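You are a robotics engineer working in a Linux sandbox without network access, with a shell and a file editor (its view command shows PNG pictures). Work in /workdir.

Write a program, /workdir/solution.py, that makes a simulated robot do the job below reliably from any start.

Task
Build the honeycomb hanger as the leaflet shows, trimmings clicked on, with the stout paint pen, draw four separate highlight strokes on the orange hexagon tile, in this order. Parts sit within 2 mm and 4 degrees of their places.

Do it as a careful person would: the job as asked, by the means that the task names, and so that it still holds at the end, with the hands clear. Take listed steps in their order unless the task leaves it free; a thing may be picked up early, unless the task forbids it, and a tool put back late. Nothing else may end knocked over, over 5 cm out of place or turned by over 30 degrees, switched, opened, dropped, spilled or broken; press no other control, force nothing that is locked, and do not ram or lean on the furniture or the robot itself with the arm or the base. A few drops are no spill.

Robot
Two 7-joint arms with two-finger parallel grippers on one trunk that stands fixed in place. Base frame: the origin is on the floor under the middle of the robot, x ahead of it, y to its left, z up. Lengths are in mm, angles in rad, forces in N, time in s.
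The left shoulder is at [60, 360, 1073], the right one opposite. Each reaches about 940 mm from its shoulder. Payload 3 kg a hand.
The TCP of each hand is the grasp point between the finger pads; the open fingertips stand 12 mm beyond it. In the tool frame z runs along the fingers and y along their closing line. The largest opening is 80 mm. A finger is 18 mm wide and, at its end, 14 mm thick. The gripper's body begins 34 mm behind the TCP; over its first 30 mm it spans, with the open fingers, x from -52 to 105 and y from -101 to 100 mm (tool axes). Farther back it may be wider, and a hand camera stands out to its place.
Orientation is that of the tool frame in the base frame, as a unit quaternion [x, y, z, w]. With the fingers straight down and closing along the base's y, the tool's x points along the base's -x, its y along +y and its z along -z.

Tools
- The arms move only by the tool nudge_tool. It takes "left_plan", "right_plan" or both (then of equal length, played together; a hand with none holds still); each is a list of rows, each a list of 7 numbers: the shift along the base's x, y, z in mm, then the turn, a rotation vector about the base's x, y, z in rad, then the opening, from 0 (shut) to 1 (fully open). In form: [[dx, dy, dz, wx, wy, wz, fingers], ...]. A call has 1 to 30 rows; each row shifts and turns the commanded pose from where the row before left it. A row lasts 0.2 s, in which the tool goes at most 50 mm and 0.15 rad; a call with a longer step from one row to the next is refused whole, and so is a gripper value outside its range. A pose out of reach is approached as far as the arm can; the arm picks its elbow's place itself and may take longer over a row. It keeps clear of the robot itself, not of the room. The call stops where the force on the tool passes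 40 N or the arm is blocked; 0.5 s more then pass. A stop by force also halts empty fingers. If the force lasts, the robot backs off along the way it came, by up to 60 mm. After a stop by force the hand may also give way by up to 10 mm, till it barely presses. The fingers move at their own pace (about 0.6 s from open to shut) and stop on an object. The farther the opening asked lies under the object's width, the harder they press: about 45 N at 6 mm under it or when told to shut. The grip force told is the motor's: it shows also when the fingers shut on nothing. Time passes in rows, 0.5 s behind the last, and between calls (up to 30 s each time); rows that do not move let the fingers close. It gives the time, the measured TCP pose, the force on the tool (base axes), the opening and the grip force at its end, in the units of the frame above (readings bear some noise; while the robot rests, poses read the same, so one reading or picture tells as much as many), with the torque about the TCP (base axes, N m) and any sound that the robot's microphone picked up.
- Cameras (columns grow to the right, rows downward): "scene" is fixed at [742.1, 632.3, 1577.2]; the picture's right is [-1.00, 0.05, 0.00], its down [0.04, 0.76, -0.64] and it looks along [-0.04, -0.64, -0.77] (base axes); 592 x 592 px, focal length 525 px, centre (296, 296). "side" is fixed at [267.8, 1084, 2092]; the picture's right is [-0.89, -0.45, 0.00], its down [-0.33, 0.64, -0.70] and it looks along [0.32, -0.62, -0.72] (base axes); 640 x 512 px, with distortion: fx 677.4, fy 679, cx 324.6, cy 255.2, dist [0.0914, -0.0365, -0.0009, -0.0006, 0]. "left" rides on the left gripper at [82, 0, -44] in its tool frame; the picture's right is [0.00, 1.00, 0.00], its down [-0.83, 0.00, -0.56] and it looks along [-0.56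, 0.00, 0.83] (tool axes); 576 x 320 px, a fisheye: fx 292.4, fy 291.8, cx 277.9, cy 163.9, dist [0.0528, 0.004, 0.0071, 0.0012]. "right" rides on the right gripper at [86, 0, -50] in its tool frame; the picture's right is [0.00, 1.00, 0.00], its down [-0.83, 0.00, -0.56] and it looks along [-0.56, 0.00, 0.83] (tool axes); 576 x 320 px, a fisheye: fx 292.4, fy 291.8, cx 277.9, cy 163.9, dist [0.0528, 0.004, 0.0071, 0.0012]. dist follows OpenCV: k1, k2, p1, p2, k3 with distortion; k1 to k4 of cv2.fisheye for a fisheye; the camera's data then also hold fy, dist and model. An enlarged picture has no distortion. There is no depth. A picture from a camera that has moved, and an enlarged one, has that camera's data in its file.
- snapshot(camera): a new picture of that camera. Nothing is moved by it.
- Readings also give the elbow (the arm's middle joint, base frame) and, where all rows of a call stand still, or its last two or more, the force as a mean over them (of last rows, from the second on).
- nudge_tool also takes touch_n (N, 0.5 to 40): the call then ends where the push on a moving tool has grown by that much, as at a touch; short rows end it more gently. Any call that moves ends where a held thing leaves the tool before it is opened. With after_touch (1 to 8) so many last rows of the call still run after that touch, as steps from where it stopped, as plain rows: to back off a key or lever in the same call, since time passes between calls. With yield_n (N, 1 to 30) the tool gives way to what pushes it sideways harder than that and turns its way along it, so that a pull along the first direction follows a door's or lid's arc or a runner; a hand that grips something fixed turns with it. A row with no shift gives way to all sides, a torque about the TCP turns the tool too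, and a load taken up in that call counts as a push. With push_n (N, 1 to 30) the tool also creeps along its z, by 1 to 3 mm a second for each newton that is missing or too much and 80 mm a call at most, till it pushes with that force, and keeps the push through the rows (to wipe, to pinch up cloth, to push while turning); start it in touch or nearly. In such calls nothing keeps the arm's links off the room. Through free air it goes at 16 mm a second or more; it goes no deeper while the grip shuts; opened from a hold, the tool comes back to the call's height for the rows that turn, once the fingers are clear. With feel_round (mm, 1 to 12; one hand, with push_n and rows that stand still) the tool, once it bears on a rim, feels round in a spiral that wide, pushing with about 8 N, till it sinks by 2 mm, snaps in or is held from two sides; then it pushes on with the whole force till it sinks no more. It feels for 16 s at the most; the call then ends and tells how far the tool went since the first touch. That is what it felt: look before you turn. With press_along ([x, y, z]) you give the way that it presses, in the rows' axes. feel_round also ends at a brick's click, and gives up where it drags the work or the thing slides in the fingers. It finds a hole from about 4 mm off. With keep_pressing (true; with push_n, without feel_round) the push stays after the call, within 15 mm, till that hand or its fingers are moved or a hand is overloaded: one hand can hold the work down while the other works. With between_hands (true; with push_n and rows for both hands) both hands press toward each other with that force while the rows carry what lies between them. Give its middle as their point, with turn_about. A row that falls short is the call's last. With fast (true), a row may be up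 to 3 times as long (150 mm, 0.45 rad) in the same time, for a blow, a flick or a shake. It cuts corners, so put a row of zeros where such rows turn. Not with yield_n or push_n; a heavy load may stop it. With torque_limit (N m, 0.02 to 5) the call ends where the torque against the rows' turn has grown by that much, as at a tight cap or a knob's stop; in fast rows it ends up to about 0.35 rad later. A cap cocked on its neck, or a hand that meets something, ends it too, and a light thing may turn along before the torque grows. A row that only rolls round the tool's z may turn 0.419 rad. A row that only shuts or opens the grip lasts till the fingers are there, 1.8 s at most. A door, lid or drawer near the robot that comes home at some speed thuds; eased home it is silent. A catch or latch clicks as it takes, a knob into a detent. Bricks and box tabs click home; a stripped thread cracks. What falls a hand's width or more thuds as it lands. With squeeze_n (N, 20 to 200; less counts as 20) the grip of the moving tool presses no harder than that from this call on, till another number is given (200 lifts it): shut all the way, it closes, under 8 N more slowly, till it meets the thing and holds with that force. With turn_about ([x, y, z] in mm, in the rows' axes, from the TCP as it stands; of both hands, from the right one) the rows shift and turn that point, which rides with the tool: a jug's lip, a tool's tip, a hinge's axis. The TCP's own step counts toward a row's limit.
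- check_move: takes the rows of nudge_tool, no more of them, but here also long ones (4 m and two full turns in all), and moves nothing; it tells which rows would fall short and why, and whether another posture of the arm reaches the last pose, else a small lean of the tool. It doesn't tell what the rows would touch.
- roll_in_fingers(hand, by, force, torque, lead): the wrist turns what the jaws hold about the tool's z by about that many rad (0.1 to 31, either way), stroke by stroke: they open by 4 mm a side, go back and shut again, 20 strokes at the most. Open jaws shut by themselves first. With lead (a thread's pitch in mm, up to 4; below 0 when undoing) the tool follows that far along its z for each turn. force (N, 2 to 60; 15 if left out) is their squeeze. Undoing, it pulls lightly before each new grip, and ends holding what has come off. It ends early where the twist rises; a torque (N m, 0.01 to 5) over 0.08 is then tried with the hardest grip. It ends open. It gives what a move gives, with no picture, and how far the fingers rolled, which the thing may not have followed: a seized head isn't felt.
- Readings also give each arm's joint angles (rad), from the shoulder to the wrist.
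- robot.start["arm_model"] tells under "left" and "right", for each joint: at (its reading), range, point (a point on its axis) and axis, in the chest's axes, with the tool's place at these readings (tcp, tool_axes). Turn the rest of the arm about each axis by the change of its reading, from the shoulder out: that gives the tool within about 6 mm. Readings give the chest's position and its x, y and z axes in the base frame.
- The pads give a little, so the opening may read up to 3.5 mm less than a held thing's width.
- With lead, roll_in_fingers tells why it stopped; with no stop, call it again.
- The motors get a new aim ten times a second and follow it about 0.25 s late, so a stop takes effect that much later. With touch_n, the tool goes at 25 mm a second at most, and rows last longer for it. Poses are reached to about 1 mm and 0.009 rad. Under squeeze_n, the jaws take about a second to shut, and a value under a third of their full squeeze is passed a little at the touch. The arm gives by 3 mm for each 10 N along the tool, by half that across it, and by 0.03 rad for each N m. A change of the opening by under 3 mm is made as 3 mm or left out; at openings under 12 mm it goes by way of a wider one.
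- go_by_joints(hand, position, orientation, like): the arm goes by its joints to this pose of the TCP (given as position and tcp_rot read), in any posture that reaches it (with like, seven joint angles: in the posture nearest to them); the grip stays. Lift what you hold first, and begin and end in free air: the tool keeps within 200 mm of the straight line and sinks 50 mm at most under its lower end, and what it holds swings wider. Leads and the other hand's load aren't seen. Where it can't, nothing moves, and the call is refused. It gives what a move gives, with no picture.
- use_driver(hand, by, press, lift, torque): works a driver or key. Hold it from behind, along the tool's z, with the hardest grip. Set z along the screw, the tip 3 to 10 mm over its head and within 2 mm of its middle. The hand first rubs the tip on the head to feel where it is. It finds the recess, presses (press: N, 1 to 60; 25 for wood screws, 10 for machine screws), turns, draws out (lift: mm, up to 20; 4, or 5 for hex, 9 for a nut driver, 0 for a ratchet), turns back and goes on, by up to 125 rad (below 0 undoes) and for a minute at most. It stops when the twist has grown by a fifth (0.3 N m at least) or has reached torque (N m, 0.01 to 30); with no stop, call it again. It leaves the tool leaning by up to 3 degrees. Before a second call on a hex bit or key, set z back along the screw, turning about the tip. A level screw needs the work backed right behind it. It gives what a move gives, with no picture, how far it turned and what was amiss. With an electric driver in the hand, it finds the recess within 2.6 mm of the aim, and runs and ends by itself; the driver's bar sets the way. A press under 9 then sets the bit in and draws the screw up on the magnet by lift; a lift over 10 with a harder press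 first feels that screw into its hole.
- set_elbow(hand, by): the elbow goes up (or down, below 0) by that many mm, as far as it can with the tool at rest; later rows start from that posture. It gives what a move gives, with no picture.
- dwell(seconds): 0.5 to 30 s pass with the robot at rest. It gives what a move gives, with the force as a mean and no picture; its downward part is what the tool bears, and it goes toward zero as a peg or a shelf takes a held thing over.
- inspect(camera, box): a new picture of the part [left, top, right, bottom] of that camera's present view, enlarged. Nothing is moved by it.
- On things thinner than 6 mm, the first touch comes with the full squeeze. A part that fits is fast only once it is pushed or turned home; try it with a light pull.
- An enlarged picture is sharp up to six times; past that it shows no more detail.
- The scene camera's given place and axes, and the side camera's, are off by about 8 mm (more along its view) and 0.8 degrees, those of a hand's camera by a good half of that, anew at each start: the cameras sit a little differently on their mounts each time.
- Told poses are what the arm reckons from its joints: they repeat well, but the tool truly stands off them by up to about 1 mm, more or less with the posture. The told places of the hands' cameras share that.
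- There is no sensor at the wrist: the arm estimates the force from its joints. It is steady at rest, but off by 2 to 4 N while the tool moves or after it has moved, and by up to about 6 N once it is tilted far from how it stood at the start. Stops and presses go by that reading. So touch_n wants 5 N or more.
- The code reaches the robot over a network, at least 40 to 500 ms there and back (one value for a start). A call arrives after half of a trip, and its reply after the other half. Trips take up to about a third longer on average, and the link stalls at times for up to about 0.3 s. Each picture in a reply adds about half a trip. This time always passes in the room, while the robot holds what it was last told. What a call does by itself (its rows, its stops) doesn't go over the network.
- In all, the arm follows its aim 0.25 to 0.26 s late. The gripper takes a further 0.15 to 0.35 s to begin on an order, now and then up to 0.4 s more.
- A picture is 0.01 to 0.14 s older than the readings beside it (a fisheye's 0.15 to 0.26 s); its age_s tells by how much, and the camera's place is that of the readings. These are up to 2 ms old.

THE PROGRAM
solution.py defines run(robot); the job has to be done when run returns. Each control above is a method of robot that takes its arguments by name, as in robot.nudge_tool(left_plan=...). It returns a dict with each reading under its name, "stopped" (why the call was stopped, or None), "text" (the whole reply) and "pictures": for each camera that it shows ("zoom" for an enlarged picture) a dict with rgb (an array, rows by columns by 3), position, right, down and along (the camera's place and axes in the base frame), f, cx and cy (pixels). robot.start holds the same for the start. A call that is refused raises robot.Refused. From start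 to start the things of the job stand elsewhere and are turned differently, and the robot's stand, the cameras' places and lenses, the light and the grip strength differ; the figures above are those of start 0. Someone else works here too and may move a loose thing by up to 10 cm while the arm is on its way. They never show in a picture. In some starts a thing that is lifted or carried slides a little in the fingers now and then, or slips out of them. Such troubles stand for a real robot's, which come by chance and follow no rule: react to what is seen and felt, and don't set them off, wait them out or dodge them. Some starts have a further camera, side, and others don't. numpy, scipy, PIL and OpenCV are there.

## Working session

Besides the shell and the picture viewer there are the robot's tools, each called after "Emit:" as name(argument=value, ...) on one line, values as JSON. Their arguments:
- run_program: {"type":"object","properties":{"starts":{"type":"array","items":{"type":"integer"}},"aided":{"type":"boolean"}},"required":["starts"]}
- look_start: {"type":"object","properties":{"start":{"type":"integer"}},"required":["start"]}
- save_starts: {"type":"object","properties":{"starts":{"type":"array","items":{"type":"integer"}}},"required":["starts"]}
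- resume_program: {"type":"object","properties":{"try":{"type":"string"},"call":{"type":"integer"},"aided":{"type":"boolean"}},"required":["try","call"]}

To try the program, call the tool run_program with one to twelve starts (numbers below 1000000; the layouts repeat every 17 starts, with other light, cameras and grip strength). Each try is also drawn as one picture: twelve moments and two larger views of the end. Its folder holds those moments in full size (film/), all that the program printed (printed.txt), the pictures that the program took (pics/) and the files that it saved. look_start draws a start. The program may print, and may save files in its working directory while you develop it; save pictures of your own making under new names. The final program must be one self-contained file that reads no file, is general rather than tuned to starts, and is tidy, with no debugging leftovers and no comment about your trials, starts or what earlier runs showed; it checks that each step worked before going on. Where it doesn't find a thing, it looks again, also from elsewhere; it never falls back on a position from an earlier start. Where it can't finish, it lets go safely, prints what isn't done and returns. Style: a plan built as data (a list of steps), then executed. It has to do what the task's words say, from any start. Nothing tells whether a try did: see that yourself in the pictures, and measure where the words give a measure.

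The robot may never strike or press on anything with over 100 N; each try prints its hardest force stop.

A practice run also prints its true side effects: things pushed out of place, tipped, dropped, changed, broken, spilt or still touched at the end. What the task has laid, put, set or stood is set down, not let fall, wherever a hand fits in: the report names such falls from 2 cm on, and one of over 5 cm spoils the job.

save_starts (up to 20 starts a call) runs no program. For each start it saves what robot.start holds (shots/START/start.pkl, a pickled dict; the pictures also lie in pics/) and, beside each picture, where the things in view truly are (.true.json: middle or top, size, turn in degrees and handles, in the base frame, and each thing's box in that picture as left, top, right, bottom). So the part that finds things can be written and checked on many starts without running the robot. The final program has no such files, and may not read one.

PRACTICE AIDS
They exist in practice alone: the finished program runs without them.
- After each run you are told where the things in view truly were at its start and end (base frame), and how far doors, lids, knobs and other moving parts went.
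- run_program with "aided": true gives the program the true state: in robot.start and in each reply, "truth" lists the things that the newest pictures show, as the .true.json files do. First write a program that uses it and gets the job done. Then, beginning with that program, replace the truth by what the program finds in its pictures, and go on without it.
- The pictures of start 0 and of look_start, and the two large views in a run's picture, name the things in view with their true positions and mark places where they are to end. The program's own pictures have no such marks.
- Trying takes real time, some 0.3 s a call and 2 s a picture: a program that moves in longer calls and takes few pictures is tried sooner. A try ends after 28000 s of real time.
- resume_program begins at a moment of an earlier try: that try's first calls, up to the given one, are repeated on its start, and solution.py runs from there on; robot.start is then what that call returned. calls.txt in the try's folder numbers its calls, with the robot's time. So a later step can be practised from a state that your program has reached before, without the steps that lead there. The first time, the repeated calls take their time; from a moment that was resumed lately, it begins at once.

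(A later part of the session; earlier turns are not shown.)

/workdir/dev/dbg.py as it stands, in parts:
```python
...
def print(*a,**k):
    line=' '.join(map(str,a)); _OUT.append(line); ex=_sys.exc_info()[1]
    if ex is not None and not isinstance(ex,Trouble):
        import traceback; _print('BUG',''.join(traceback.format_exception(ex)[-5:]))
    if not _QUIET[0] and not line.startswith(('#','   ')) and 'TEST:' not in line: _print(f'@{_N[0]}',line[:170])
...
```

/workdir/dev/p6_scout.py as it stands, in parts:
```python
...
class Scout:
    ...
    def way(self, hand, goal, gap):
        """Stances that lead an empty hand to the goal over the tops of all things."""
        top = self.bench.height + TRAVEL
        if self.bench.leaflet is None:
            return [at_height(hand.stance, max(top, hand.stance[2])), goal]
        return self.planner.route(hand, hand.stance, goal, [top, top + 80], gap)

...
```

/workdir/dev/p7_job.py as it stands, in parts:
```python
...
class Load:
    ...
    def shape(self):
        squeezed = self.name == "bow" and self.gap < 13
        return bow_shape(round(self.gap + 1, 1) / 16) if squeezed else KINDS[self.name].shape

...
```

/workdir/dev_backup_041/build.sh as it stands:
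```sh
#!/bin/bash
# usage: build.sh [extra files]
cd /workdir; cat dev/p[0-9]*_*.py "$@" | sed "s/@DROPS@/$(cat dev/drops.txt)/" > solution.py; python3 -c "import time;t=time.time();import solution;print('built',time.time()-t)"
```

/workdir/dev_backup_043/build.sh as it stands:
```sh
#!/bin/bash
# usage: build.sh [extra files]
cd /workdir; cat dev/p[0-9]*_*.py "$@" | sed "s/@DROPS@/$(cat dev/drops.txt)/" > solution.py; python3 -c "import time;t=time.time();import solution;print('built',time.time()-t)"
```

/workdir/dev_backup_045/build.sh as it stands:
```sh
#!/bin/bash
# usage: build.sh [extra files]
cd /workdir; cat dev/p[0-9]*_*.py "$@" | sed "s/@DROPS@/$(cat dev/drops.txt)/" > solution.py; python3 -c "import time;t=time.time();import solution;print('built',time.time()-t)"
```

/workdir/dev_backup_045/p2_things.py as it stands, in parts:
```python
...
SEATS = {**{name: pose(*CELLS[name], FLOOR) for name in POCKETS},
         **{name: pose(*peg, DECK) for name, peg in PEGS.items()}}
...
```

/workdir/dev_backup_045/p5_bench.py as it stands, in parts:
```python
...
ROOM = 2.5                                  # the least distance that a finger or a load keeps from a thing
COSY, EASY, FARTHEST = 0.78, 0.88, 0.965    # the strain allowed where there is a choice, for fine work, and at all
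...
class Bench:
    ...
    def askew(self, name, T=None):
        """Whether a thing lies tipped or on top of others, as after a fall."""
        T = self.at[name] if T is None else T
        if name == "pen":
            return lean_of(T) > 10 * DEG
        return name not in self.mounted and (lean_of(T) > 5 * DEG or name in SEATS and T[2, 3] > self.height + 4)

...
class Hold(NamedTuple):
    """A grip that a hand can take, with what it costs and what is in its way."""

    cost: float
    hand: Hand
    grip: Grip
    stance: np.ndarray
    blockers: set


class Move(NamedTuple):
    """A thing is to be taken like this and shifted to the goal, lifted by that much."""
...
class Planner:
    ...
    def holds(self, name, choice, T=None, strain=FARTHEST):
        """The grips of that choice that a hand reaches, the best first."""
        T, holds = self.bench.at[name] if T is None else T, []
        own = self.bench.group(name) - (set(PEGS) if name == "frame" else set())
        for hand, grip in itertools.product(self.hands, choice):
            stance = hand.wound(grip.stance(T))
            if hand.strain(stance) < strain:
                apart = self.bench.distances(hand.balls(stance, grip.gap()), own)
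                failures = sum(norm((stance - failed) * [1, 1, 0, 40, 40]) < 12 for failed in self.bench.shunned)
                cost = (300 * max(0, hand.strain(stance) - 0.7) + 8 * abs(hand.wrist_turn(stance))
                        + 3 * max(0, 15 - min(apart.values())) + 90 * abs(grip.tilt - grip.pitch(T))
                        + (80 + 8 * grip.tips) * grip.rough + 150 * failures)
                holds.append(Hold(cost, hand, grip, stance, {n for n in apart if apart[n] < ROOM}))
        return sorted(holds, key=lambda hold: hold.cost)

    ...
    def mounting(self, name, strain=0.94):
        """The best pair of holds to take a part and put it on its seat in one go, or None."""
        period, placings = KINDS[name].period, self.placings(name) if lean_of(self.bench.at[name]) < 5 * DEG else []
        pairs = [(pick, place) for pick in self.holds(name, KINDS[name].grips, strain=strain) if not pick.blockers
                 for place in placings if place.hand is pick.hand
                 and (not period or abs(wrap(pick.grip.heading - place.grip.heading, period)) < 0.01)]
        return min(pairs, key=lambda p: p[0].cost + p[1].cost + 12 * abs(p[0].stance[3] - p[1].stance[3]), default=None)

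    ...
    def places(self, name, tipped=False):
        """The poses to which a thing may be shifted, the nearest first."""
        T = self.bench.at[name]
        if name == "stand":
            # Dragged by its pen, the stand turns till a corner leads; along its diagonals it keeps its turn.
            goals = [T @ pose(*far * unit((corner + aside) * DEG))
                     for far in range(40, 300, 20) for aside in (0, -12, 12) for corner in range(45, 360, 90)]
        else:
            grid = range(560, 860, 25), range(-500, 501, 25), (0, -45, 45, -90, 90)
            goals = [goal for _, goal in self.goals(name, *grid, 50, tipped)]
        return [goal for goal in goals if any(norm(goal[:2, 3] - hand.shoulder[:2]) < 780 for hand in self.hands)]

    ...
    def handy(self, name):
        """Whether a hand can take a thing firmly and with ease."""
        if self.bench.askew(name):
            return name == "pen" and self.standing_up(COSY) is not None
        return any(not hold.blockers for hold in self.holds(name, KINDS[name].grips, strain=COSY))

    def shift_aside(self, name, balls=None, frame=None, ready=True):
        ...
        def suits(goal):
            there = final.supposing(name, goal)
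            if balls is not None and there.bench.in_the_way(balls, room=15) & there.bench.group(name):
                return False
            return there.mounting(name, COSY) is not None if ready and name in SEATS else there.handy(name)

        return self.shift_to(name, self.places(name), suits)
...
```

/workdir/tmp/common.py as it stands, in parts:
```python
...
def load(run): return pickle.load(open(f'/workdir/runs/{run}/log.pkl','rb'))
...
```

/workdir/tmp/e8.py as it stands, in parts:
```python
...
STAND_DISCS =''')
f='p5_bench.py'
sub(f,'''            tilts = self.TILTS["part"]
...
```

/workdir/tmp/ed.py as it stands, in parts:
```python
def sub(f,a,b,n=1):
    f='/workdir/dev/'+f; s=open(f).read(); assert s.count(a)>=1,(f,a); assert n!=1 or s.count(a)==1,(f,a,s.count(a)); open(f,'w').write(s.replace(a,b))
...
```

```bash
cd /workdir/tmp && mv mont.py zooms.py && grep -n "mont(" *.py | head -5; cat > mont.py <<'EOF'
import cv2,numpy as np
def mont(ims,cols=4,out='/workdir/tmp/a.png'):
    h=max(i.shape[0] for i in ims); w=max(i.shape[1] for i in ims)
    ims=[cv2.copyMakeBorder(i,0,h-i.shape[0],0,w-i.shape[1],0) for i in ims]; ims+=[ims[0]*0]*(-len(ims)%cols)
    cv2.imwrite(out,np.vstack([np.hstack(ims[k:k+cols]) for k in range(0,len(ims),cols)]))
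EOF
python3 plan1.py > plan_before.txt 2>&1
python3 - <<'EOF'
from ed import *
sub('p5_bench.py','''    """A grip that a hand can take, with what it costs and what is in its way."""
''','''    """A grip that a hand can take, with what it costs, what is in its way, and how much room it has."""
''')
sub('p5_bench.py',"""    blockers: set

""","""    blockers: set
    room: float

""")
sub('p5_bench.py',"""                failures = sum(norm""","""                room = min(apart.values())
                failures = sum(norm""")
sub('p5_bench.py',"3 * max(0, 15 - min(apart.values()))","3 * max(0, 15 - room)")
sub('p5_bench.py',"{n for n in apart if apart[n] < ROOM}))","{n for n in apart if apart[n] < ROOM}, room))")
sub('p5_bench.py',"""            return there.mounting(name, COSY) is not None if ready and name in SEATS else there.handy(name)
""","""            if ready and name in SEATS:
                pair = there.mounting(name, COSY)
                return pair is not None and pair[0].room > 2 * ROOM
            return there.handy(name)
""")
sub('p5_bench.py',"""            goals = [goal for _, goal in self.goals(name, *grid, 50, tipped)]
""","""            least = 0 if self.bench.askew(name) and not tipped else 15
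            goals = [goal for far, goal in self.goals(name, *grid, 50, tipped) if far >= least]
""")
EOF
grep -n "Hold(" ../dev/p*.py ../dev/dbg.py; python3 plan1.py > plan_after.txt 2>&1; diff <(grep -v "s$" plan_before.txt) <(grep -v "s$" plan_after.txt); grep -c FAIL plan_after.txt
```

```text
cal2.py:30:  pickle.dump(CAL,open('tmp/cal2.pkl','wb')); mont(ims[:6],3,'tmp/a.png')
fing2.py:5:mont(ims,3,'tmp/a.png')
fitframe.py:44:mont([draw(views[i],*model(x,i,views[i])) for i in (0,1,14,17,22,33)],3,'tmp/a.png')
parts0.py:26:mont([rect(V(L[14]),calL,[823.5,241],120,755,20),rect(V(L[24]),calR,[702,-134],16,754,40),rect(V(L[29]),calR,[790,-200],29,743.5,22)],3,'tmp/a.png')
parts1.py:75:    mont(ims,4,'tmp/a.png',w=480)
../dev/p5_bench.py:119:class Hold(NamedTuple):
../dev/p5_bench.py:173:                holds.append(Hold(cost, hand, grip, stance, {n for n in apart if apart[n] < ROOM}, room))
42c42
<     sunflower[r h-58 t20 lift0] (792,-305)->(785,-300) turn 0
---
>     sunflower[r h-58 t20 lift0] (792,-305)->(785,-275) turn 0
0
```

```bash
cd /workdir && echo "2 scramble" > dev/drops.txt && dev/build.sh dev/dbg.py && rm -rf runs/0[0-2]*_start*/pics runs/0[0-2]*_start*/film
```

```text
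built 0.5765767097473145
```

Emit:
run_program(starts=[3006,3007,3008,3009,3010,3011,3012,3013,3014,3015,3016], aided=true)

```text
start 3006: the program ran to its end; ended at 731 s after 421 calls; force stops 0; side effects: none; picture: runs/048_start3006/film.png
truly, at the start (base frame, mm): honeycomb frame middle [858.0, 135.0, 753.0], turned 76.0 degrees; teal hexagon tile middle [822.0, -199.0, 747.0], turned 54.0 degrees; orange hexagon tile middle [751.0, 345.0, 747.0], turned 78.0 degrees; white hexagon tile middle [637.0, 324.0, 747.0], turned 19.0 degrees; red bead middle [646.0, 60.0, 747.0], turned 78.0 degrees; small sunflower middle [731.0, -23.0, 747.0], turned 178.0 degrees; gingham bow middle [675.0, -238.0, 748.0], turned 54.0 degrees; resin bee middle [666.0, 236.0, 747.0], turned 111.0 degrees; stout paint pen middle [681.0, -350.0, 811.0], turned -114.0 degrees; pen stand middle [679.0, -351.0, 763.0], turned -114.0 degrees
truly, at the end (base frame, mm): honeycomb frame middle [657.0, 16.0, 753.0], turned 28.0 degrees; teal hexagon tile middle [614.0, -29.0, 753.0], turned 29.0 degrees; orange hexagon tile middle [682.0, -30.0, 753.0], turned 29.0 degrees; white hexagon tile middle [718.0, 28.0, 753.0], turned -92.0 degrees; red bead middle [672.0, -11.0, 767.0], turned 87.0 degrees; small sunflower middle [718.0, 28.0, 768.0], turned -79.0 degrees; gingham bow middle [650.0, 28.0, 768.0], turned 28.0 degrees; resin bee middle [614.0, -28.0, 768.0], turned 28.0 degrees; stout paint pen middle [736.0, -341.0, 812.0], turned -114.0 degrees; pen stand middle [735.0, -342.0, 763.0], turned -130.0 degrees
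truly, parts that move: top drawer tower drawer slides from 0 (shut) to 304 (open) mm: 0 at the start, 0 to 0 on the way, 0 at the end
@132 scrambled; pen tilts (0, 15, 30, 42)
@421 left []

start 3007: the program ran to its end; ended at 8928 s after 1297 calls; force stops 0; side effects: comb bee is still touched; picture: runs/048_start3007/film.png
truly, at the start (base frame, mm): honeycomb frame middle [845.0, 23.0, 753.0], turned -165.0 degrees; teal hexagon tile middle [673.0, -330.0, 747.0], turned 112.0 degrees; orange hexagon tile middle [746.0, 240.0, 747.0], turned -3.0 degrees; white hexagon tile middle [671.0, -6.0, 747.0], turned 6.0 degrees; red bead middle [627.0, 168.0, 747.0], turned -12.0 degrees; small sunflower middle [672.0, -143.0, 747.0], turned 103.0 degrees; gingham bow middle [602.0, -102.0, 748.0], turned 101.0 degrees; resin bee middle [853.0, 314.0, 747.0], turned -33.0 degrees; stout paint pen middle [776.0, -299.0, 811.0], turned -100.0 degrees; pen stand middle [775.0, -300.0, 763.0], turned -100.0 degrees
truly, at the end (base frame, mm): honeycomb frame middle [671.0, 32.0, 753.0], turned 153.0 degrees; teal hexagon tile middle [733.0, 22.0, 753.0], turned 153.0 degrees; orange hexagon tile middle [696.0, 80.0, 753.0], turned 153.0 degrees; white hexagon tile middle [627.0, 76.0, 753.0], turned 35.0 degrees; red bead middle [685.0, 60.0, 767.0], turned -19.0 degrees; small sunflower middle [627.0, 76.0, 768.0], turned -134.0 degrees; gingham bow middle [875.0, 447.0, 748.0], turned 124.0 degrees; resin bee middle [448.0, 369.0, 1042.0], turned 179.0 degrees; stout paint pen middle [692.0, -383.0, 812.0], turned -104.0 degrees; pen stand middle [692.0, -384.0, 763.0], turned -89.0 degrees
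truly, parts that move: top drawer tower drawer slides from 0 (shut) to 304 (open) mm: 0 at the start, 0 to 0 on the way, 0 at the end
@131 scrambled; pen tilts (0, 15, 30, 42)
@321 click the bee on: the left hand did not get there (out of reach)
@339 click the bee on: the left hand did not get there (out of reach)
@356 click the bee on: the left hand did not get there (out of reach)
@585 click the bee on: the bee could not be taken
@748 click the bee on: not found: bee
@785 click the bee on: the bee could not be taken
@846 click the bee on: not found: bee
@950 click the bee on: not found: bee
@1026 click the bee on: not found: bee
@1123 click the bee on: the bee could not be taken
@1167 click the bee on: the bee could not be taken
@1296 click the bee on: not found: bee
@1297 left ['click the bee on', 'click the bow on', 'draw stroke 1', 'draw stroke 2', 'draw stroke 3', 'draw stroke 4', 'put the pen back', 'put the pen stand back']

start 3008: the program ran to its end; ended at 757 s after 418 calls; force stops 0; side effects: none; picture: runs/048_start3008/film.png
truly, at the start (base frame, mm): honeycomb frame middle [771.0, 68.0, 753.0], turned 2.0 degrees; teal hexagon tile middle [784.0, -407.0, 747.0], turned 106.0 degrees; orange hexagon tile middle [820.0, 255.0, 747.0], turned -13.0 degrees; white hexagon tile middle [649.0, 258.0, 747.0], turned -110.0 degrees; red bead middle [743.0, 229.0, 747.0], turned -46.0 degrees; small sunflower middle [738.0, -102.0, 747.0], turned 85.0 degrees; gingham bow middle [896.0, -175.0, 748.0], turned 124.0 degrees; resin bee middle [687.0, -95.0, 747.0], turned 79.0 degrees; stout paint pen middle [707.0, -205.0, 811.0], turned -82.0 degrees; pen stand middle [707.0, -206.0, 763.0], turned -82.0 degrees
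truly, at the end (base frame, mm): honeycomb frame middle [664.0, 39.0, 753.0], turned 5.0 degrees; teal hexagon tile middle [607.0, 16.0, 753.0], turned 125.0 degrees; orange hexagon tile middle [669.0, -14.0, 753.0], turned 5.0 degrees; white hexagon tile middle [724.0, 25.0, 753.0], turned 4.0 degrees; red bead middle [667.0, 8.0, 767.0], turned -6.0 degrees; small sunflower middle [725.0, 25.0, 768.0], turned 77.0 degrees; gingham bow middle [663.0, 52.0, 768.0], turned 5.0 degrees; resin bee middle [607.0, 15.0, 768.0], turned 6.0 degrees; stout paint pen middle [788.0, -250.0, 812.0], turned -93.0 degrees
@121 scrambled; pen tilts (0, 15, 30, 42)
@418 left []

start 3009: the program ran to its end; ended at 1026 s after 494 calls; force stops 0; side effects: none; picture: runs/048_start3009/film.png
truly, at the start (base frame, mm): honeycomb frame middle [775.0, 27.0, 753.0], turned -138.0 degrees; teal hexagon tile middle [808.0, -455.0, 747.0], turned 72.0 degrees; orange hexagon tile middle [672.0, 268.0, 747.0], turned -52.0 degrees; white hexagon tile middle [856.0, 298.0, 747.0], turned -22.0 degrees; red bead middle [839.0, 191.0, 747.0], turned 76.0 degrees; small sunflower middle [808.0, -161.0, 747.0], turned -71.0 degrees; gingham bow middle [929.0, -320.0, 748.0], turned 37.0 degrees; resin bee middle [736.0, 346.0, 747.0], turned 31.0 degrees; stout paint pen middle [820.0, -327.0, 811.0], turned -101.0 degrees; pen stand middle [819.0, -327.0, 763.0], turned -101.0 degrees
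truly, at the end (base frame, mm): honeycomb frame middle [720.0, -24.0, 753.0], turned -25.0 degrees; teal hexagon tile middle [658.0, -16.0, 753.0], turned -26.0 degrees; orange hexagon tile middle [697.0, -72.0, 753.0], turned -25.0 degrees; white hexagon tile middle [765.0, -67.0, 753.0], turned -25.0 degrees; red bead middle [706.0, -52.0, 767.0], turned 119.0 degrees; small sunflower middle [765.0, -67.0, 768.0], turned -61.0 degrees; gingham bow middle [726.0, -12.0, 768.0], turned -25.0 degrees; resin bee middle [658.0, -16.0, 768.0], turned -26.0 degrees; stout paint pen middle [716.0, -369.0, 812.0], turned -129.0 degrees; pen stand middle [714.0, -369.0, 763.0], turned -116.0 degrees
truly, parts that move: top drawer tower drawer slides from 0 (shut) to 304 (open) mm: 0 at the start, 0 to 0 on the way, 0 at the end
@131 scrambled; pen tilts (0, 15, 30, 42)
@251 click the red bead on: the left hand lost its hold
@252 the red bead fell
@288 click the red bead on: the left hand lost its hold
@289 the red bead fell
@494 left []

start 3010: the program ran to its end; ended at 652 s after 410 calls; force stops 0; side effects: none; picture: runs/048_start3010/film.png
truly, at the start (base frame, mm): honeycomb frame middle [743.0, 27.0, 753.0], turned -82.0 degrees; teal hexagon tile middle [648.0, -302.0, 747.0], turned 93.0 degrees; orange hexagon tile middle [692.0, 266.0, 747.0], turned 164.0 degrees; white hexagon tile middle [761.0, 362.0, 747.0], turned 64.0 degrees; red bead middle [718.0, 190.0, 747.0], turned -65.0 degrees; small sunflower middle [790.0, -200.0, 747.0], turned 29.0 degrees; gingham bow middle [702.0, -134.0, 748.0], turned 16.0 degrees; resin bee middle [823.0, 241.0, 747.0], turned 120.0 degrees; stout paint pen middle [816.0,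 -307.0, 811.0], turned -78.0 degrees; pen stand middle [816.0, -308.0, 763.0], turned -78.0 degrees
truly, at the end (base frame, mm): honeycomb frame middle [700.0, 16.0, 753.0], turned -100.0 degrees; teal hexagon tile middle [692.0, 78.0, 753.0], turned 80.0 degrees; orange hexagon tile middle [648.0, 25.0, 753.0], turned -100.0 degrees; white hexagon tile middle [671.0, -38.0, 753.0], turned 20.0 degrees; red bead middle [669.0, 21.0, 767.0], turned -48.0 degrees; small sunflower middle [671.0, -39.0, 768.0], turned 44.0 degrees; gingham bow middle [713.0, 14.0, 768.0], turned -101.0 degrees; resin bee middle [691.0, 77.0, 768.0], turned -100.0 degrees; stout paint pen middle [767.0, -448.0, 812.0], turned -87.0 degrees; pen stand middle [766.0, -450.0, 763.0], turned -68.0 degrees
truly, parts that move: top drawer tower drawer slides from 0 (shut) to 304 (open) mm: 0 at the start, 0 to 0 on the way, 0 at the end
@120 scrambled; pen tilts (0, 15, 30, 42)
@176 lay the white tile into the frame: the fingers do not get down to the white tile
@410 left []

start 3011: the program ran to its end; ended at 684 s after 394 calls; force stops 0; side effects: none; picture: runs/048_start3011/film.png
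truly, at the start (base frame, mm): honeycomb frame middle [819.0, -61.0, 753.0], turned -97.0 degrees; teal hexagon tile middle [620.0, -8.0, 747.0], turned -45.0 degrees; orange hexagon tile middle [753.0, 400.0, 747.0], turned -147.0 degrees; white hexagon tile middle [601.0, 146.0, 747.0], turned -109.0 degrees; red bead middle [762.0, 266.0, 747.0], turned -141.0 degrees; small sunflower middle [697.0, 207.0, 747.0], turned -112.0 degrees; gingham bow middle [658.0, -138.0, 748.0], turned 22.0 degrees; resin bee middle [682.0, 296.0, 747.0], turned -14.0 degrees; stout paint pen middle [781.0, -257.0, 811.0], turned -129.0 degrees; pen stand middle [780.0, -257.0, 763.0], turned -129.0 degrees
truly, at the end (base frame, mm): honeycomb frame middle [715.0, 136.0, 753.0], turned -97.0 degrees; teal hexagon tile middle [703.0, 197.0, 753.0], turned -37.0 degrees; orange hexagon tile middle [663.0, 142.0, 753.0], turned -97.0 degrees; white hexagon tile middle [690.0, 80.0, 753.0], turned 143.0 degrees; red bead middle [685.0, 140.0, 767.0], turned -7.0 degrees; small sunflower middle [690.0, 80.0, 768.0], turned -168.0 degrees; gingham bow middle [729.0, 135.0, 768.0], turned -96.0 degrees; resin bee middle [703.0, 197.0, 768.0], turned -97.0 degrees; stout paint pen middle [815.0, -526.0, 812.0], turned -154.0 degrees
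truly, parts that move: top drawer tower drawer slides from 0 (shut) to 304 (open) mm: 0 at the start, 0 to 0 on the way, 0 at the end
@127 scrambled; pen tilts (0, 15, 30, 42)
@394 left []

start 3012: the program ran to its end; ended at 674 s after 395 calls; force stops 0; side effects: none; picture: runs/048_start3012/film.png
truly, at the start (base frame, mm): honeycomb frame middle [822.0, -57.0, 753.0], turned -84.0 degrees; teal hexagon tile middle [762.0, -262.0, 747.0], turned 76.0 degrees; orange hexagon tile middle [682.0, 139.0, 747.0], turned -151.0 degrees; white hexagon tile middle [892.0, 159.0, 747.0], turned 109.0 degrees; red bead middle [630.0, -45.0, 747.0], turned 42.0 degrees; small sunflower middle [658.0, -259.0, 747.0], turned 66.0 degrees; gingham bow middle [849.0, -271.0, 748.0], turned 86.0 degrees; resin bee middle [644.0, -138.0, 747.0], turned 62.0 degrees; stout paint pen middle [822.0, -380.0, 811.0], turned -103.0 degrees; pen stand middle [821.0, -380.0, 763.0], turned -103.0 degrees
truly, at the end (base frame, mm): honeycomb frame middle [757.0, -106.0, 753.0], turned -45.0 degrees; teal hexagon tile middle [702.0, -78.0, 753.0], turned 135.0 degrees; orange hexagon tile middle [720.0, -144.0, 753.0], turned -45.0 degrees; white hexagon tile middle [786.0, -161.0, 753.0], turned 135.0 degrees; red bead middle [736.0, -128.0, 767.0], turned 38.0 degrees; small sunflower middle [786.0, -161.0, 768.0], turned 63.0 degrees; gingham bow middle [767.0, -97.0, 768.0], turned -44.0 degrees; resin bee middle [702.0, -78.0, 768.0], turned -45.0 degrees; stout paint pen middle [671.0, -525.0, 812.0], turned -107.0 degrees; pen stand middle [670.0, -525.0, 763.0], turned -88.0 degrees
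@132 scrambled; pen tilts (0, 15, 30, 42)
@395 left []

start 3013: the program ran to its end; ended at 723 s after 420 calls; force stops 0; side effects: none; picture: runs/048_start3013/film.png
truly, at the start (base frame, mm): honeycomb frame middle [781.0, 108.0, 753.0], turned -2.0 degrees; teal hexagon tile middle [713.0, -60.0, 747.0], turned 51.0 degrees; orange hexagon tile middle [911.0, 322.0, 747.0], turned -70.0 degrees; white hexagon tile middle [725.0, 315.0, 747.0], turned -73.0 degrees; red bead middle [771.0, 498.0, 747.0], turned 178.0 degrees; small sunflower middle [862.0, -81.0, 747.0], turned -36.0 degrees; gingham bow middle [618.0, -61.0, 748.0], turned 0.0 degrees; resin bee middle [804.0, 359.0, 747.0], turned -53.0 degrees; stout paint pen middle [697.0, -261.0, 811.0], turned -109.0 degrees; pen stand middle [696.0, -262.0, 763.0], turned -109.0 degrees
truly, at the end (base frame, mm): honeycomb frame middle [718.0, 121.0, 753.0], turned 21.0 degrees; teal hexagon tile middle [670.0, 82.0, 753.0], turned 21.0 degrees; orange hexagon tile middle [738.0, 72.0, 753.0], turned 22.0 degrees; white hexagon tile middle [780.0, 125.0, 753.0], turned 81.0 degrees; red bead middle [729.0, 92.0, 767.0], turned -119.0 degrees; small sunflower middle [780.0, 125.0, 768.0], turned -14.0 degrees; gingham bow middle [713.0, 134.0, 768.0], turned 21.0 degrees; resin bee middle [670.0, 82.0, 768.0], turned 21.0 degrees; stout paint pen middle [613.0, -299.0, 811.0], turned -103.0 degrees; pen stand middle [612.0, -299.0, 763.0], turned -107.0 degrees
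truly, parts that move: top drawer tower drawer slides from 0 (shut) to 304 (open) mm: 0 at the start, 0 to 0 on the way, 0 at the end
@133 scrambled; pen tilts (0, 15, 30, 42)
@420 left []

start 3014: the program ran to its end; ended at 1144 s after 678 calls; force stops 0; side effects: none; picture: runs/048_start3014/film.png
truly, at the start (base frame, mm): honeycomb frame middle [821.0, -96.0, 753.0], turned -94.0 degrees; teal hexagon tile middle [703.0, -341.0, 747.0], turned -89.0 degrees; orange hexagon tile middle [774.0, 299.0, 747.0], turned 7.0 degrees; white hexagon tile middle [789.0, 80.0, 747.0], turned -27.0 degrees; red bead middle [858.0, 155.0, 747.0], turned -45.0 degrees; small sunflower middle [642.0, -170.0, 747.0], turned -40.0 degrees; gingham bow middle [650.0, -83.0, 748.0], turned 139.0 degrees; resin bee middle [631.0, 44.0, 747.0], turned -144.0 degrees; stout paint pen middle [866.0, -356.0, 811.0], turned -128.0 degrees
truly, at the end (base frame, mm): honeycomb frame middle [704.0, -79.0, 753.0], turned -160.0 degrees; teal hexagon tile middle [753.0, -41.0, 753.0], turned -40.0 degrees; orange hexagon tile middle [678.0, -34.0, 758.0], turned -136.0 degrees; white hexagon tile middle [642.0, -81.0, 753.0], turned -40.0 degrees; red bead middle [766.0, 250.0, 747.0], turned 4.0 degrees; small sunflower middle [652.0, -435.0, 747.0], turned 27.0 degrees; gingham bow middle [618.0, 33.0, 748.0], turned 139.0 degrees; resin bee middle [867.0, -241.0, 747.0], turned 152.0 degrees; stout paint pen middle [717.0, -338.0, 812.0], turned -124.0 degrees; sanding block middle [933.0, 590.0, 895.0], turned -90.0 degrees; pen stand middle [716.0, -338.0, 763.0], turned -139.0 degrees; leaflet middle [1083.0, 69.0, 873.0], turned -92.0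 degrees
@137 scrambled; pen tilts (0, 15, 30, 42)
@189 lay the orange tile into the frame: the left hand lost its hold
@191 the orange tile fell
@255 lay the teal tile into the frame: the teal tile slipped out of the fingers
@255 the teal tile fell
@256 lay the teal tile into the frame: the right hand lost its hold
@284 lay the teal tile into the frame: the frame is not where it was
@285 lay the teal tile into the frame: the right hand lost its hold
@287 the teal tile fell
@418 click the red bead on: the red bead does not go onto its peg
@490 click the red bead on: the red bead does not go onto its peg
@562 click the red bead on: the red bead does not go onto its peg
@636 click the red bead on: the red bead does not go onto its peg
@637 click the red bead on: the left hand lost its hold
@638 the red bead fell
@656 click the red bead on: the left hand did not get there (out of reach)
@660 click the red bead on: the left hand did not get there (out of reach)
@662 click the red bead on: the left hand did not get there (out of reach)
@666 click the red bead on: the left hand did not get there (out of reach)
@668 click the red bead on: the left hand did not get there (out of reach)
@670 let go and clear the hands: the left hand did not get there (out of reach)
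@672 let go and clear the hands: the left hand did not get there (out of reach)
@674 let go and clear the hands: the left hand did not get there (out of reach)
@676 let go and clear the hands: the left hand did not get there (out of reach)
@678 let go and clear the hands: the left hand did not get there (out of reach)
@678 left ['click the red bead on', 'click the sunflower on', 'click the bee on', 'click the bow on', 'draw stroke 1', 'draw stroke 2', 'draw stroke 3', 'draw stroke 4', 'put

start 3015: the program ran to its end; ended at 732 s after 446 calls; force stops 0; side effects: none; picture: runs/048_start3015/film.png
truly, at the start (base frame, mm): honeycomb frame middle [828.0, 84.0, 753.0], turned -83.0 degrees; teal hexagon tile middle [674.0, 3.0, 747.0], turned -180.0 degrees; orange hexagon tile middle [852.0, 272.0, 747.0], turned -73.0 degrees; white hexagon tile middle [635.0, 110.0, 747.0], turned -138.0 degrees; red bead middle [762.0, 275.0, 747.0], turned 2.0 degrees; small sunflower middle [757.0, -235.0, 747.0], turned 142.0 degrees; gingham bow middle [687.0, -96.0, 748.0], turned 62.0 degrees; resin bee middle [924.0, 377.0, 747.0], turned -63.0 degrees; stout paint pen middle [787.0, -325.0, 811.0], turned -127.0 degrees; pen stand middle [786.0, -325.0, 763.0], turned -127.0 degrees
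truly, at the end (base frame, mm): honeycomb frame middle [775.0, 147.0, 753.0], turned -70.0 degrees; teal hexagon tile middle [738.0, 196.0, 753.0], turned -130.0 degrees; orange hexagon tile middle [726.0, 128.0, 753.0], turned -70.0 degrees; white hexagon tile middle [777.0, 85.0, 753.0], turned -131.0 degrees; red bead middle [746.0, 136.0, 767.0], turned 87.0 degrees; small sunflower middle [777.0, 85.0, 768.0], turned 38.0 degrees; gingham bow middle [788.0, 151.0, 768.0], turned -70.0 degrees; resin bee middle [738.0, 196.0, 768.0], turned -70.0 degrees; stout paint pen middle [783.0, -284.0, 812.0], turned -150.0 degrees
truly, parts that move: top drawer tower drawer slides from 0 (shut) to 304 (open) mm: 0 at the start, 0 to 0 on the way, 0 at the end
@136 scrambled; pen tilts (0, 15, 30, 42)
@446 left []

start 3016: the program ran to its end; ended at 771 s after 411 calls; force stops 0; side effects: none; picture: runs/048_start3016/film.png
truly, at the start (base frame, mm): honeycomb frame middle [825.0, 7.0, 753.0], turned 106.0 degrees; teal hexagon tile middle [710.0, -185.0, 747.0], turned -179.0 degrees; orange hexagon tile middle [678.0, 357.0, 747.0], turned 9.0 degrees; white hexagon tile middle [590.0, 174.0, 747.0], turned -35.0 degrees; red bead middle [628.0, 72.0, 747.0], turned 104.0 degrees; small sunflower middle [596.0, -50.0, 747.0], turned -125.0 degrees; gingham bow middle [681.0, -273.0, 748.0], turned 115.0 degrees; resin bee middle [712.0, 222.0, 747.0], turned -131.0 degrees; stout paint pen middle [832.0, -304.0, 811.0], turned -66.0 degrees; pen stand middle [832.0, -305.0, 763.0], turned -66.0 degrees
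truly, at the end (base frame, mm): honeycomb frame middle [668.0, 8.0, 753.0], turned 125.0 degrees; teal hexagon tile middle [717.0, -30.0, 753.0], turned -175.0 degrees; orange hexagon tile middle [711.0, 39.0, 753.0], turned 125.0 degrees; white hexagon tile middle [649.0, 67.0, 753.0], turned -115.0 degrees; red bead middle [693.0, 26.0, 767.0], turned 32.0 degrees; small sunflower middle [649.0, 67.0, 768.0], turned -18.0 degrees; gingham bow middle [657.0, 0.0, 768.0], turned 125.0 degrees; resin bee middle [717.0, -29.0, 768.0], turned 124.0 degrees; stout paint pen middle [698.0, -516.0, 812.0], turned -67.0 degrees; pen stand middle [697.0, -516.0, 763.0], turned -76.0 degrees
@28 scramble: the fingers do not get down to the orange tile
@136 scrambled; pen tilts (0, 15, 30, 42)
@411 left []
```

```bash
cd /workdir; awk -F'[# ]' '($2>=305 && $2<=385) || !/^#/' runs/048_start3007/debug.txt | awk '/^#305/{f=1} f; /^#385/{exit}' | cut -c1-200
```

```text
#305 t546 press_home<mount<attempt r 2r  -> [625.9  43.9 805.9] [-6.7 -0. ] gap 0.0 39 F [-0.1  0.7  0. ]  
#306 t547 press_home<mount<attempt r 3r  -> [627.1  45.2 791.1] [-7.2  0.1] gap 0.0 39 F [-0.4  0.6  0.2]  
#307 t552 lower<press_home<mount r 30r {'touch_n': 32} -> [627.8  46.1 786.8] [-7.2  0.1] gap 0.0 39 F [-0.2  0.5  3.4] TOUCH heard: snap
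#308 t554 press_home<mount<attempt r 4r  -> [625.2  44.6 805. ] [-6.7  0.1] gap 0.0 39 F [-0.7 -0.4 -2.2]  
#309 t556 press_home<mount<attempt r 2r  -> [625.   44.  841.3] [-6.7  0.3] gap 40.0 0 F [ 0.   0.9 -0.7]  
#310 L108 sight<sight_frame<seated r frame q0.89 n0 [679.5  19.9 738.9] yaw155.1 lean0.5 d0.2 err(fwd,left,up) [-1.57 -0.8  -1.12] 0.1 0.1s
#311 L109 seated<mount<attempt r sunflower q0.98 n0 [626.2  44.5 759. ] yaw155.7 lean0.7 d0.3 err(fwd,left,up) [-0.72 -0.55 -0.96] -0.3 0.1s
#312 t560 park<travel<take r 17r  -> [ 449.3 -399.9 1048.5] [0.1 0.1] gap 40.0 0 F [-1.1  0.7  0. ]  
#313 t566 travel<take<fetch l 20r  -> [633.2 287.8 822.8] [-115.3    0. ] gap 30.0 0 F [-0.1  0.2  0.6]  
#314 L110 sight<take<fetch l bee q0.96 n0 [632.8 288.7 741. ] yaw64.9 lean0.4 d1.6 err(fwd,left,up) [-0.58 -0.47  1.01] -0.1 0.1s
#315 t567 take<fetch<place l 1r  -> [632.1 288.7 787.6] [-114.7   -0. ] gap 30.0 0 F [-0.1 -0.8  0.6]  
#316 t570 take<fetch<place l 9r {'touch_n': 10} -> [632.6 288.5 757.1] [-115.    0.] gap 30.0 0 F [-0.1  1.3  0.1]  
#317 L111 sight<take<fetch l bee q0.98 n0 [633.  288.7 740.8] yaw65.3 lean0.4 d0.2 err(fwd,left,up) [-0.59 -0.33  0.83] 0.3 0.1s
#318 t572 grip<take<fetch l 5r  -> [632.7 288.5 757.1] [-115.    0.] gap 17.4 51 F [0.  1.3 0. ]  
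#319 L112 measure_load<take_up<_slide_up l bee q0.97 n0 [633.  288.9 740.8] yaw64.7 lean0.4 d0.2 err(fwd,left,up) [-1.18  0.52  0.84] 0.7 0.1s
#320 t576 carry<place<mount l 23r  -> [774.7  91.8 796.5] [-51.7   0.2] gap 17.4 50 F [ 0.6  0.5 -0.1]  left hand out of reach, approached as far as the arm can: row 16 (row 16: joint 1, 2 at its end 
#321 t577 carry<place<mount l 7r  -> [773.9  90.3 796.5] [-50.7   0.2] gap 17.4 51 F [0.2 1.4 0.4]  left hand out of reach, approached as far as the arm can: row 1 (row 1: joint 1 at its end (1 is at 
click the bee on: the left hand did not get there (out of reach)
#322 t581 carry<set_down<clear_hands l 17r  -> [631.7 288.5 777.2] [-114.7    0.1] gap 17.4 51 F [-0.4 -0.2  1. ]  
#323 t585 lower<set_down<clear_hands l 15r {'touch_n': 8} -> [632.2 288.5 756.9] [-114.7    0.1] gap 17.4 50 F [0.3 0.6 0.6] TOUCH 
#324 t587 grip<let_go<set_down l 5r  -> [632.3 288.5 756.9] [-114.8    0.4] gap 30.3 0 F [0.3 0.6 0.4]  
#325 t589 let_go<set_down<clear_hands l 6r  -> [631.6 288.4 822.2] [-114.8    0.4] gap 30.3 0 F [ 0.8 -0.5  0.2]  
#326 t591 clear_hands<attempt<_scrambled l 7r  -> [631.6 288.4 914.3] [-114.8    0.4] gap 30.3 0 F [0.8 0.2 0.1]  
#327 t595 travel<overlook<search l 18r  -> [ 620.7  150.  1087.9] [-0.2  0.1] gap 79.9 0 F [ 0.5 -0.4  0.7]  
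#329 L114 FALLEN pick_out_stray<search<attempt l bee at [634. 290. 739.] mid [631.8 288.4 746.4] yaw65 lean0 true ([632.0, 288.0, 747.0], 65.0, 0, [740.0, 755.0]) 0.6s
#330 t600 travel<take<fetch l 14r  -> [631.6 288.3 820.3] [65.  -0.4] gap 30.3 0 F [-0.2  0.9  0.3]  
#331 L115 sight<take<fetch l bee q0.96 n0 [631.9 288.1 740.8] yaw64.8 lean0.2 d1.9 err(fwd,left,up) [0.01 0.14 0.79] -0.2 0.3s
#332 t601 take<fetch<place l 1r  -> [632.6 288.9 785.1] [65.  0.] gap 30.3 0 F [-1.1 -0.2 -0.1]  
#333 t604 take<fetch<place l 9r {'touch_n': 10} -> [632.7 289.  755.4] [65.  0.] gap 30.3 0 F [ 0.1 -0.2  0.1]  
#334 L116 sight<take<fetch l bee q0.98 n0 [631.9 287.7 740.8] yaw64.2 lean0.6 d2.6 err(fwd,left,up) [-0.35 -0.01  0.81] -0.8 0.1s
#335 t606 grip<take<fetch l 5r  -> [632.7 289.  755.4] [65.  0.] gap 17.4 50 F [ 0.1 -0.1  0.2]  
#336 L117 measure_load<take_up<_slide_up l bee q0.97 n0 [632.1 287.6 740.9] yaw65.1 lean0.3 d3.1 err(fwd,left,up) [-0.31 -0.2   0.85] 0.1 0.1s
#337 t613 carry<place<mount l 30r  -> [778.8  99.5 794.8] [-117.2   -0.2] gap 17.4 51 F [0.  1.2 0.2]  left hand out of reach, approached as far as the arm can: row 29 (row 29: joint 1, 2 at its end (
#338 t614 carry<place<mount l 12r  -> [774.3  91.8 795. ] [-124.2   -0.1] gap 17.4 51 F [0.2 0.8 1.4]  left hand out of reach, approached as far as the arm can: row 2 (row 2: joint 1, 2 at its end (1 
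#339 t615 carry<place<mount l 12r  -> [771.7  88.3 794.7] [-128.   -0.] gap 17.4 50 F [-0.1 -0.1  0. ]  left hand out of reach, approached as far as the arm can: row 1 (row 1: joint 1, 2 at its end (1
click the bee on: the left hand did not get there (out of reach)
#340 t622 carry<set_down<clear_hands l 30r  -> [631.4 287.8 775.5] [65.  0.] gap 17.4 50 F [ 0.4 -0.1  0.9]  
#341 t625 lower<set_down<clear_hands l 15r {'touch_n': 8} -> [631.5 288.  755.2] [65.  0.] gap 17.4 50 F [-0.9 -0.4  1.2] TOUCH 
#342 t627 grip<let_go<set_down l 5r  -> [631.5 288.  755.1] [65.  0.] gap 30.3 0 F [-1.  -0.4  1. ]  
#343 t629 let_go<set_down<clear_hands l 6r  -> [631.1 288.3 820.1] [64.9 -0. ] gap 30.3 0 F [ 0.3  0.  -0.6]  
#344 t631 clear_hands<attempt<_scrambled l 7r  -> [631.2 288.6 913.8] [65. -0.] gap 30.3 0 F [-1.1 -0.2 -0.2]  
#345 t634 travel<overlook<search l 12r  -> [ 619.6  430.3 1089.1] [-0.1  0.1] gap 79.5 0 F [-0.2 -0.4 -1. ]  
#347 L119 FALLEN pick_out_stray<search<attempt l bee at [634. 285. 739.] mid [631.3 287.3 746.4] yaw65 lean0 true ([631.0, 287.0, 747.0], 65.0, 0, [740.0, 755.0]) 0.7s
#348 t640 travel<take<fetch l 20r  -> [631.8 287.7 819.5] [-114.6   -0.2] gap 29.6 0 F [-0.3  0.2  1.2]  
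#349 L120 sight<take<fetch l bee q0.96 n0 [631.6 287.8 741.1] yaw65.4 lean0.5 d2.3 err(fwd,left,up) [-1.    0.22  1.06] 0.4 0.3s
#350 t642 take<fetch<place l 1r  -> [630.5 286.  785.1] [-114.7    0.1] gap 29.6 0 F [ 0.3  0.1 -0.5]  
#351 t644 take<fetch<place l 9r {'touch_n': 10} -> [630.3 286.3 754.7] [-114.5    0.1] gap 29.6 0 F [-0.8  0.5 -0.3]  
#352 L121 sight<take<fetch l bee q0.96 n0 [631.5 288.  740.5] yaw66.0 lean0.6 d2.3 err(fwd,left,up) [-1.13  0.08  0.46] 1.0 0.2s
#353 t646 grip<take<fetch l 5r  -> [630.3 286.2 754.8] [-114.5    0.1] gap 17.0 51 F [-1.1  0.3  0.6]  
#354 L122 measure_load<take_up<_slide_up l bee q0.97 n0 [631.3 288.  740.8] yaw65.1 lean0.2 d2.7 err(fwd,left,up) [-1.05 -0.16  0.83] 0.1 0.1s
#355 t650 carry<place<mount l 23r  -> [775.   92.3 795.1] [-51.8   0. ] gap 16.6 50 F [-0.9  0.4  0. ]  left hand out of reach, approached as far as the arm can: row 16 (row 16: joint 1, 2 at its end 
#356 t651 carry<place<mount l 7r  -> [772.9  90.  795. ] [-51.2   0.1] gap 16.6 50 F [0.1 0.6 0.4]  left hand out of reach, approached as far as the arm can: row 1 (row 1: joint 1, 2 at its end (1 is 
click the bee on: the left hand did not get there (out of reach)
#357 t655 carry<set_down<clear_hands l 17r  -> [631.2 285.4 775.2] [-114.3    0.2] gap 16.6 50 F [0.2 0.2 0.6]  
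#358 t659 lower<set_down<clear_hands l 15r {'touch_n': 8} -> [631.5 285.  754.5] [-114.2    0.2] gap 16.6 51 F [-0.6 -0.4  0.7] TOUCH 
#359 t665 grip<let_go<set_down l 5r  -> [631.1 285.7 754.3] [-114.2    0.2] gap 17.0 0 F [ 0.  -0.3  0.4]  
#360 t667 let_go<set_down<clear_hands l 6r  -> [631.8 285.9 819.8] [-114.3    0.2] gap 17.0 0 F [ 0.1  0.2 -1.4]  
#361 t669 clear_hands<attempt<_scrambled l 7r  -> [631.2 285.5 913.9] [-114.2    0.2] gap 17.0 0 F [-0.7 -1.3 -0.7]  
#362 t673 travel<overlook<search l 18r  -> [ 559.2  290.2 1087.5] [-0.   0.2] gap 17.0 0 F [-0.5  0.6 -0.1]  
#364 L124 FALLEN pick_out_stray<search<attempt l bee at [975. 314. 739.] False true ([558.0, 290.0, 1081.0], 180.0, 0, [1073.0, 1088.0]) 25.1s
#365 L125 FALLEN pick_out_stray<search<attempt l bee at [974. 242. 739.] False true ([558.0, 259.0, 1081.0], 180.0, 0, [1073.0, 1088.0]) 29.8s
#366 L126 FALLEN pick_out_stray<search<attempt l bee at [942. 278. 739.] False true ([558.0, 259.0, 1081.0], 180.0, 1, [1073.0, 1088.0]) 27.7s
#367 t759 travel<overlook<search l 8r  -> [ 720.9  260.2 1088.8] [ 0.1 -0.2] gap 79.9 0 F [-0.1 -0.1  0. ]  
#369 t762 travel<overlook<search l 10r  -> [ 639.1  400.1 1088.5] [49.9  0.2] gap 79.9 0 F [ 0.6 -0.6  0.1]  
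#371 t766 travel<overlook<search l 16r  -> [ 701.1  420.  1089.1] [-49.8  -0.4] gap 79.9 0 F [ 0.8 -0.5  0.4]  
#373 L130 FALLEN pick_out_stray<search<attempt l bee at [823. -11. 739.] mid [834.2  -4.9 748.1] yaw105 lean91 true ([676.0, 401.0, 1082.0], 130.0, 1, [1074.0, 1090.0]) 26.6s
   MOVE bee right heading200 Grip(heading=1.8849555921538759, width=np.float64(30.994985620827368), tips=4.3, x=0.0, y=0.0, tilt=-0.5235987755982988, rough=True) lift32 -> [727.98 122.37 748.24]
#374 t800 park<travel<take l 10r  -> [ 449.7  399.9 1048.7] [0.  0.3] gap 79.9 0 F [0.3 0.  0. ]  
#375 t807 travel<take<shift r 30r  -> [836.6  -5.3 853.3] [-159.6  -29.9] gap 44.0 0 F [-0.6  1.  -2.8]  
#376 t808 travel<take<shift r 2r  -> [836.5  -5.2 822.5] [-159.5  -29.8] gap 44.0 0 F [-1.   1.2 -2.6]  
#377 L131 sight<take<shift r bee q0.00 n0 [813.1   6.5 756.2] yaw112.7 lean91.0 d21.4 err(fwd,left,up) [-214.82  467.54 -277.76] -66.3 0.3s
#378 L132 FALLEN find_again<take<shift r bee at [834.  -5. 748.] False true ([448.0, 369.0, 1042.0], 179.0, 1, [1034.0, 1049.0]) 30.2s
#379 t839 travel<overlook<search r 3r  -> [836.4  -6.  914. ] [-159.6  -29.8] gap 44.0 0 F [ 0.1  0.3 -2.7]  
#380 t846 travel<overlook<search r 30r  -> [ 620.8 -150.5 1088.2] [-0.1  0. ] gap 79.9 0 F [ 0.7  1.  -0.2]  
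#382 L134 FALLEN pick_out_stray<search<find_again r bee at [1085.   74.  739.] False true ([448.0, 369.0, 1042.0], 179.0, 1, [1034.0, 1049.0]) 23.1s
#383 L135 FALLEN pick_out_stray<search<find_again r bee at [1052.   83.  739.] False true ([448.0, 369.0, 1042.0], 179.0, 1, [1034.0, 1049.0]) 21.6s
#384 L136 FALLEN pick_out_stray<search<find_again r bee at [1021.   85.  739.] False true ([448.0, 369.0, 1042.0], 179.0, 1, [1034.0, 1049.0]) 18.6s
#385 t912 park<travel<overlook r 10r  -> [ 449.5 -400.9 1049. ] [-0.3 -0.1] gap 79.9 0 F [-0.4  1.6 -1.1]  
```

```bash
cd /workdir && cat > tmp/joints.py <<'EOF'
import pickle,sys,glob,numpy as np
np.set_printoptions(precision=2,suppress=True,linewidth=200)
T=pickle.load(open(glob.glob('/workdir/runs/'+sys.argv[1]+'*')[0]+'/tape.pkl','rb')); side=sys.argv[2]
print(np.array(T[0][2]['arm_model'][side]['range']).T)
a,b=map(int,sys.argv[3:5]); step=int(sys.argv[5]) if len(sys.argv)>5 else 1
ks=[k for k in range(a,b+1) if T[k][0]=='nudge_tool' and side+'_plan' in T[k][1]][::step]
for k in ks:
    r=T[k][2]; print(k,np.array(r[side+'_position']).round(),np.array(r[side+'_joint angles']),np.array(r[side+'_elbow']).round(),[l for l in r['text'].split('\n') if 'reach' in l])
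EOF
python3 tmp/joints.py 048_start3007 left 1 312 12; python3 tmp/joints.py 048_start3007 left 313 322 2 | cut -c1-700
```

```text
[[-2.86 -1.73 -2.86  0.1  -2.86 -0.58 -3.65]
 [ 2.86  1.73  2.86  3.04  2.86  3.12  2.08]]
1 [ 449.  400. 1050.] [-0.01 -0.46 -0.09  2.59 -0.04  1.   -0.07] [  -6.  366. 1393.] []
36 [ 450.  400. 1050.] [ 2.29  0.59 -2.43  2.57  0.42  1.09 -0.45] [  19.  230. 1370.] []
74 [746. 240. 784.] [ 2.55 -1.24 -2.1   1.49 -1.15  1.1  -0.38] [ 360.  475. 1135.] []
102 [633. 289. 758.] [ 2.18 -1.24 -2.01  1.97 -1.41  1.05 -1.1 ] [ 299.  571. 1142.] []
169 [685. 150. 754.] [ 2.52 -1.46 -1.91  1.63 -1.47  1.23  0.03] [ 364.  480. 1082.] []
199 [696.  52. 788.] [ 2.77 -1.47 -1.85  1.43 -1.42  1.31 -1.49] [ 384.  403. 1082.] []
218 [628.  44. 788.] [ 2.7  -1.31 -1.95  1.7  -1.34  1.18  0.74] [ 376.  424. 1126.] []
262 [627. 168. 754.] [ 2.39 -1.38 -1.93  1.88 -1.49  1.17  0.03] [ 343.  520. 1104.] []
280 [688.  30. 786.] [ 2.82 -1.44 -1.89  1.41 -1.38  1.28 -0.09] [ 385.  386. 1089.] []
[[-2.86 -1.73 -2.86  0.1  -2.86 -0.58 -3.65]
 [ 2.86  1.73  2.86  3.04  2.86  3.12  2.08]]
313 [633. 288. 823.] [ 2.06 -1.45 -1.72  2.   -1.52  1.39 -1.11] [ 280.  600. 1098.] []
316 [633. 288. 757.] [ 2.1  -1.46 -1.87  1.96 -1.58  1.25 -1.1 ] [ 288.  593. 1085.] []
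320 [775.  92. 796.] [ 2.86 -1.72 -1.52  1.07 -1.73  1.53 -0.12] [ 383.  368. 1029.] ['left hand out of reach, approached as far as the arm can: row 16 (row 16: joint 1, 2 at its end (1 is at the shoulder); short by 10.0 mm and 0.035 rad)']
322 [632. 288. 777.] [ 2.09 -1.42 -1.84  1.98 -1.54  1.26 -1.1 ] [ 286.  595. 1099.] []
```

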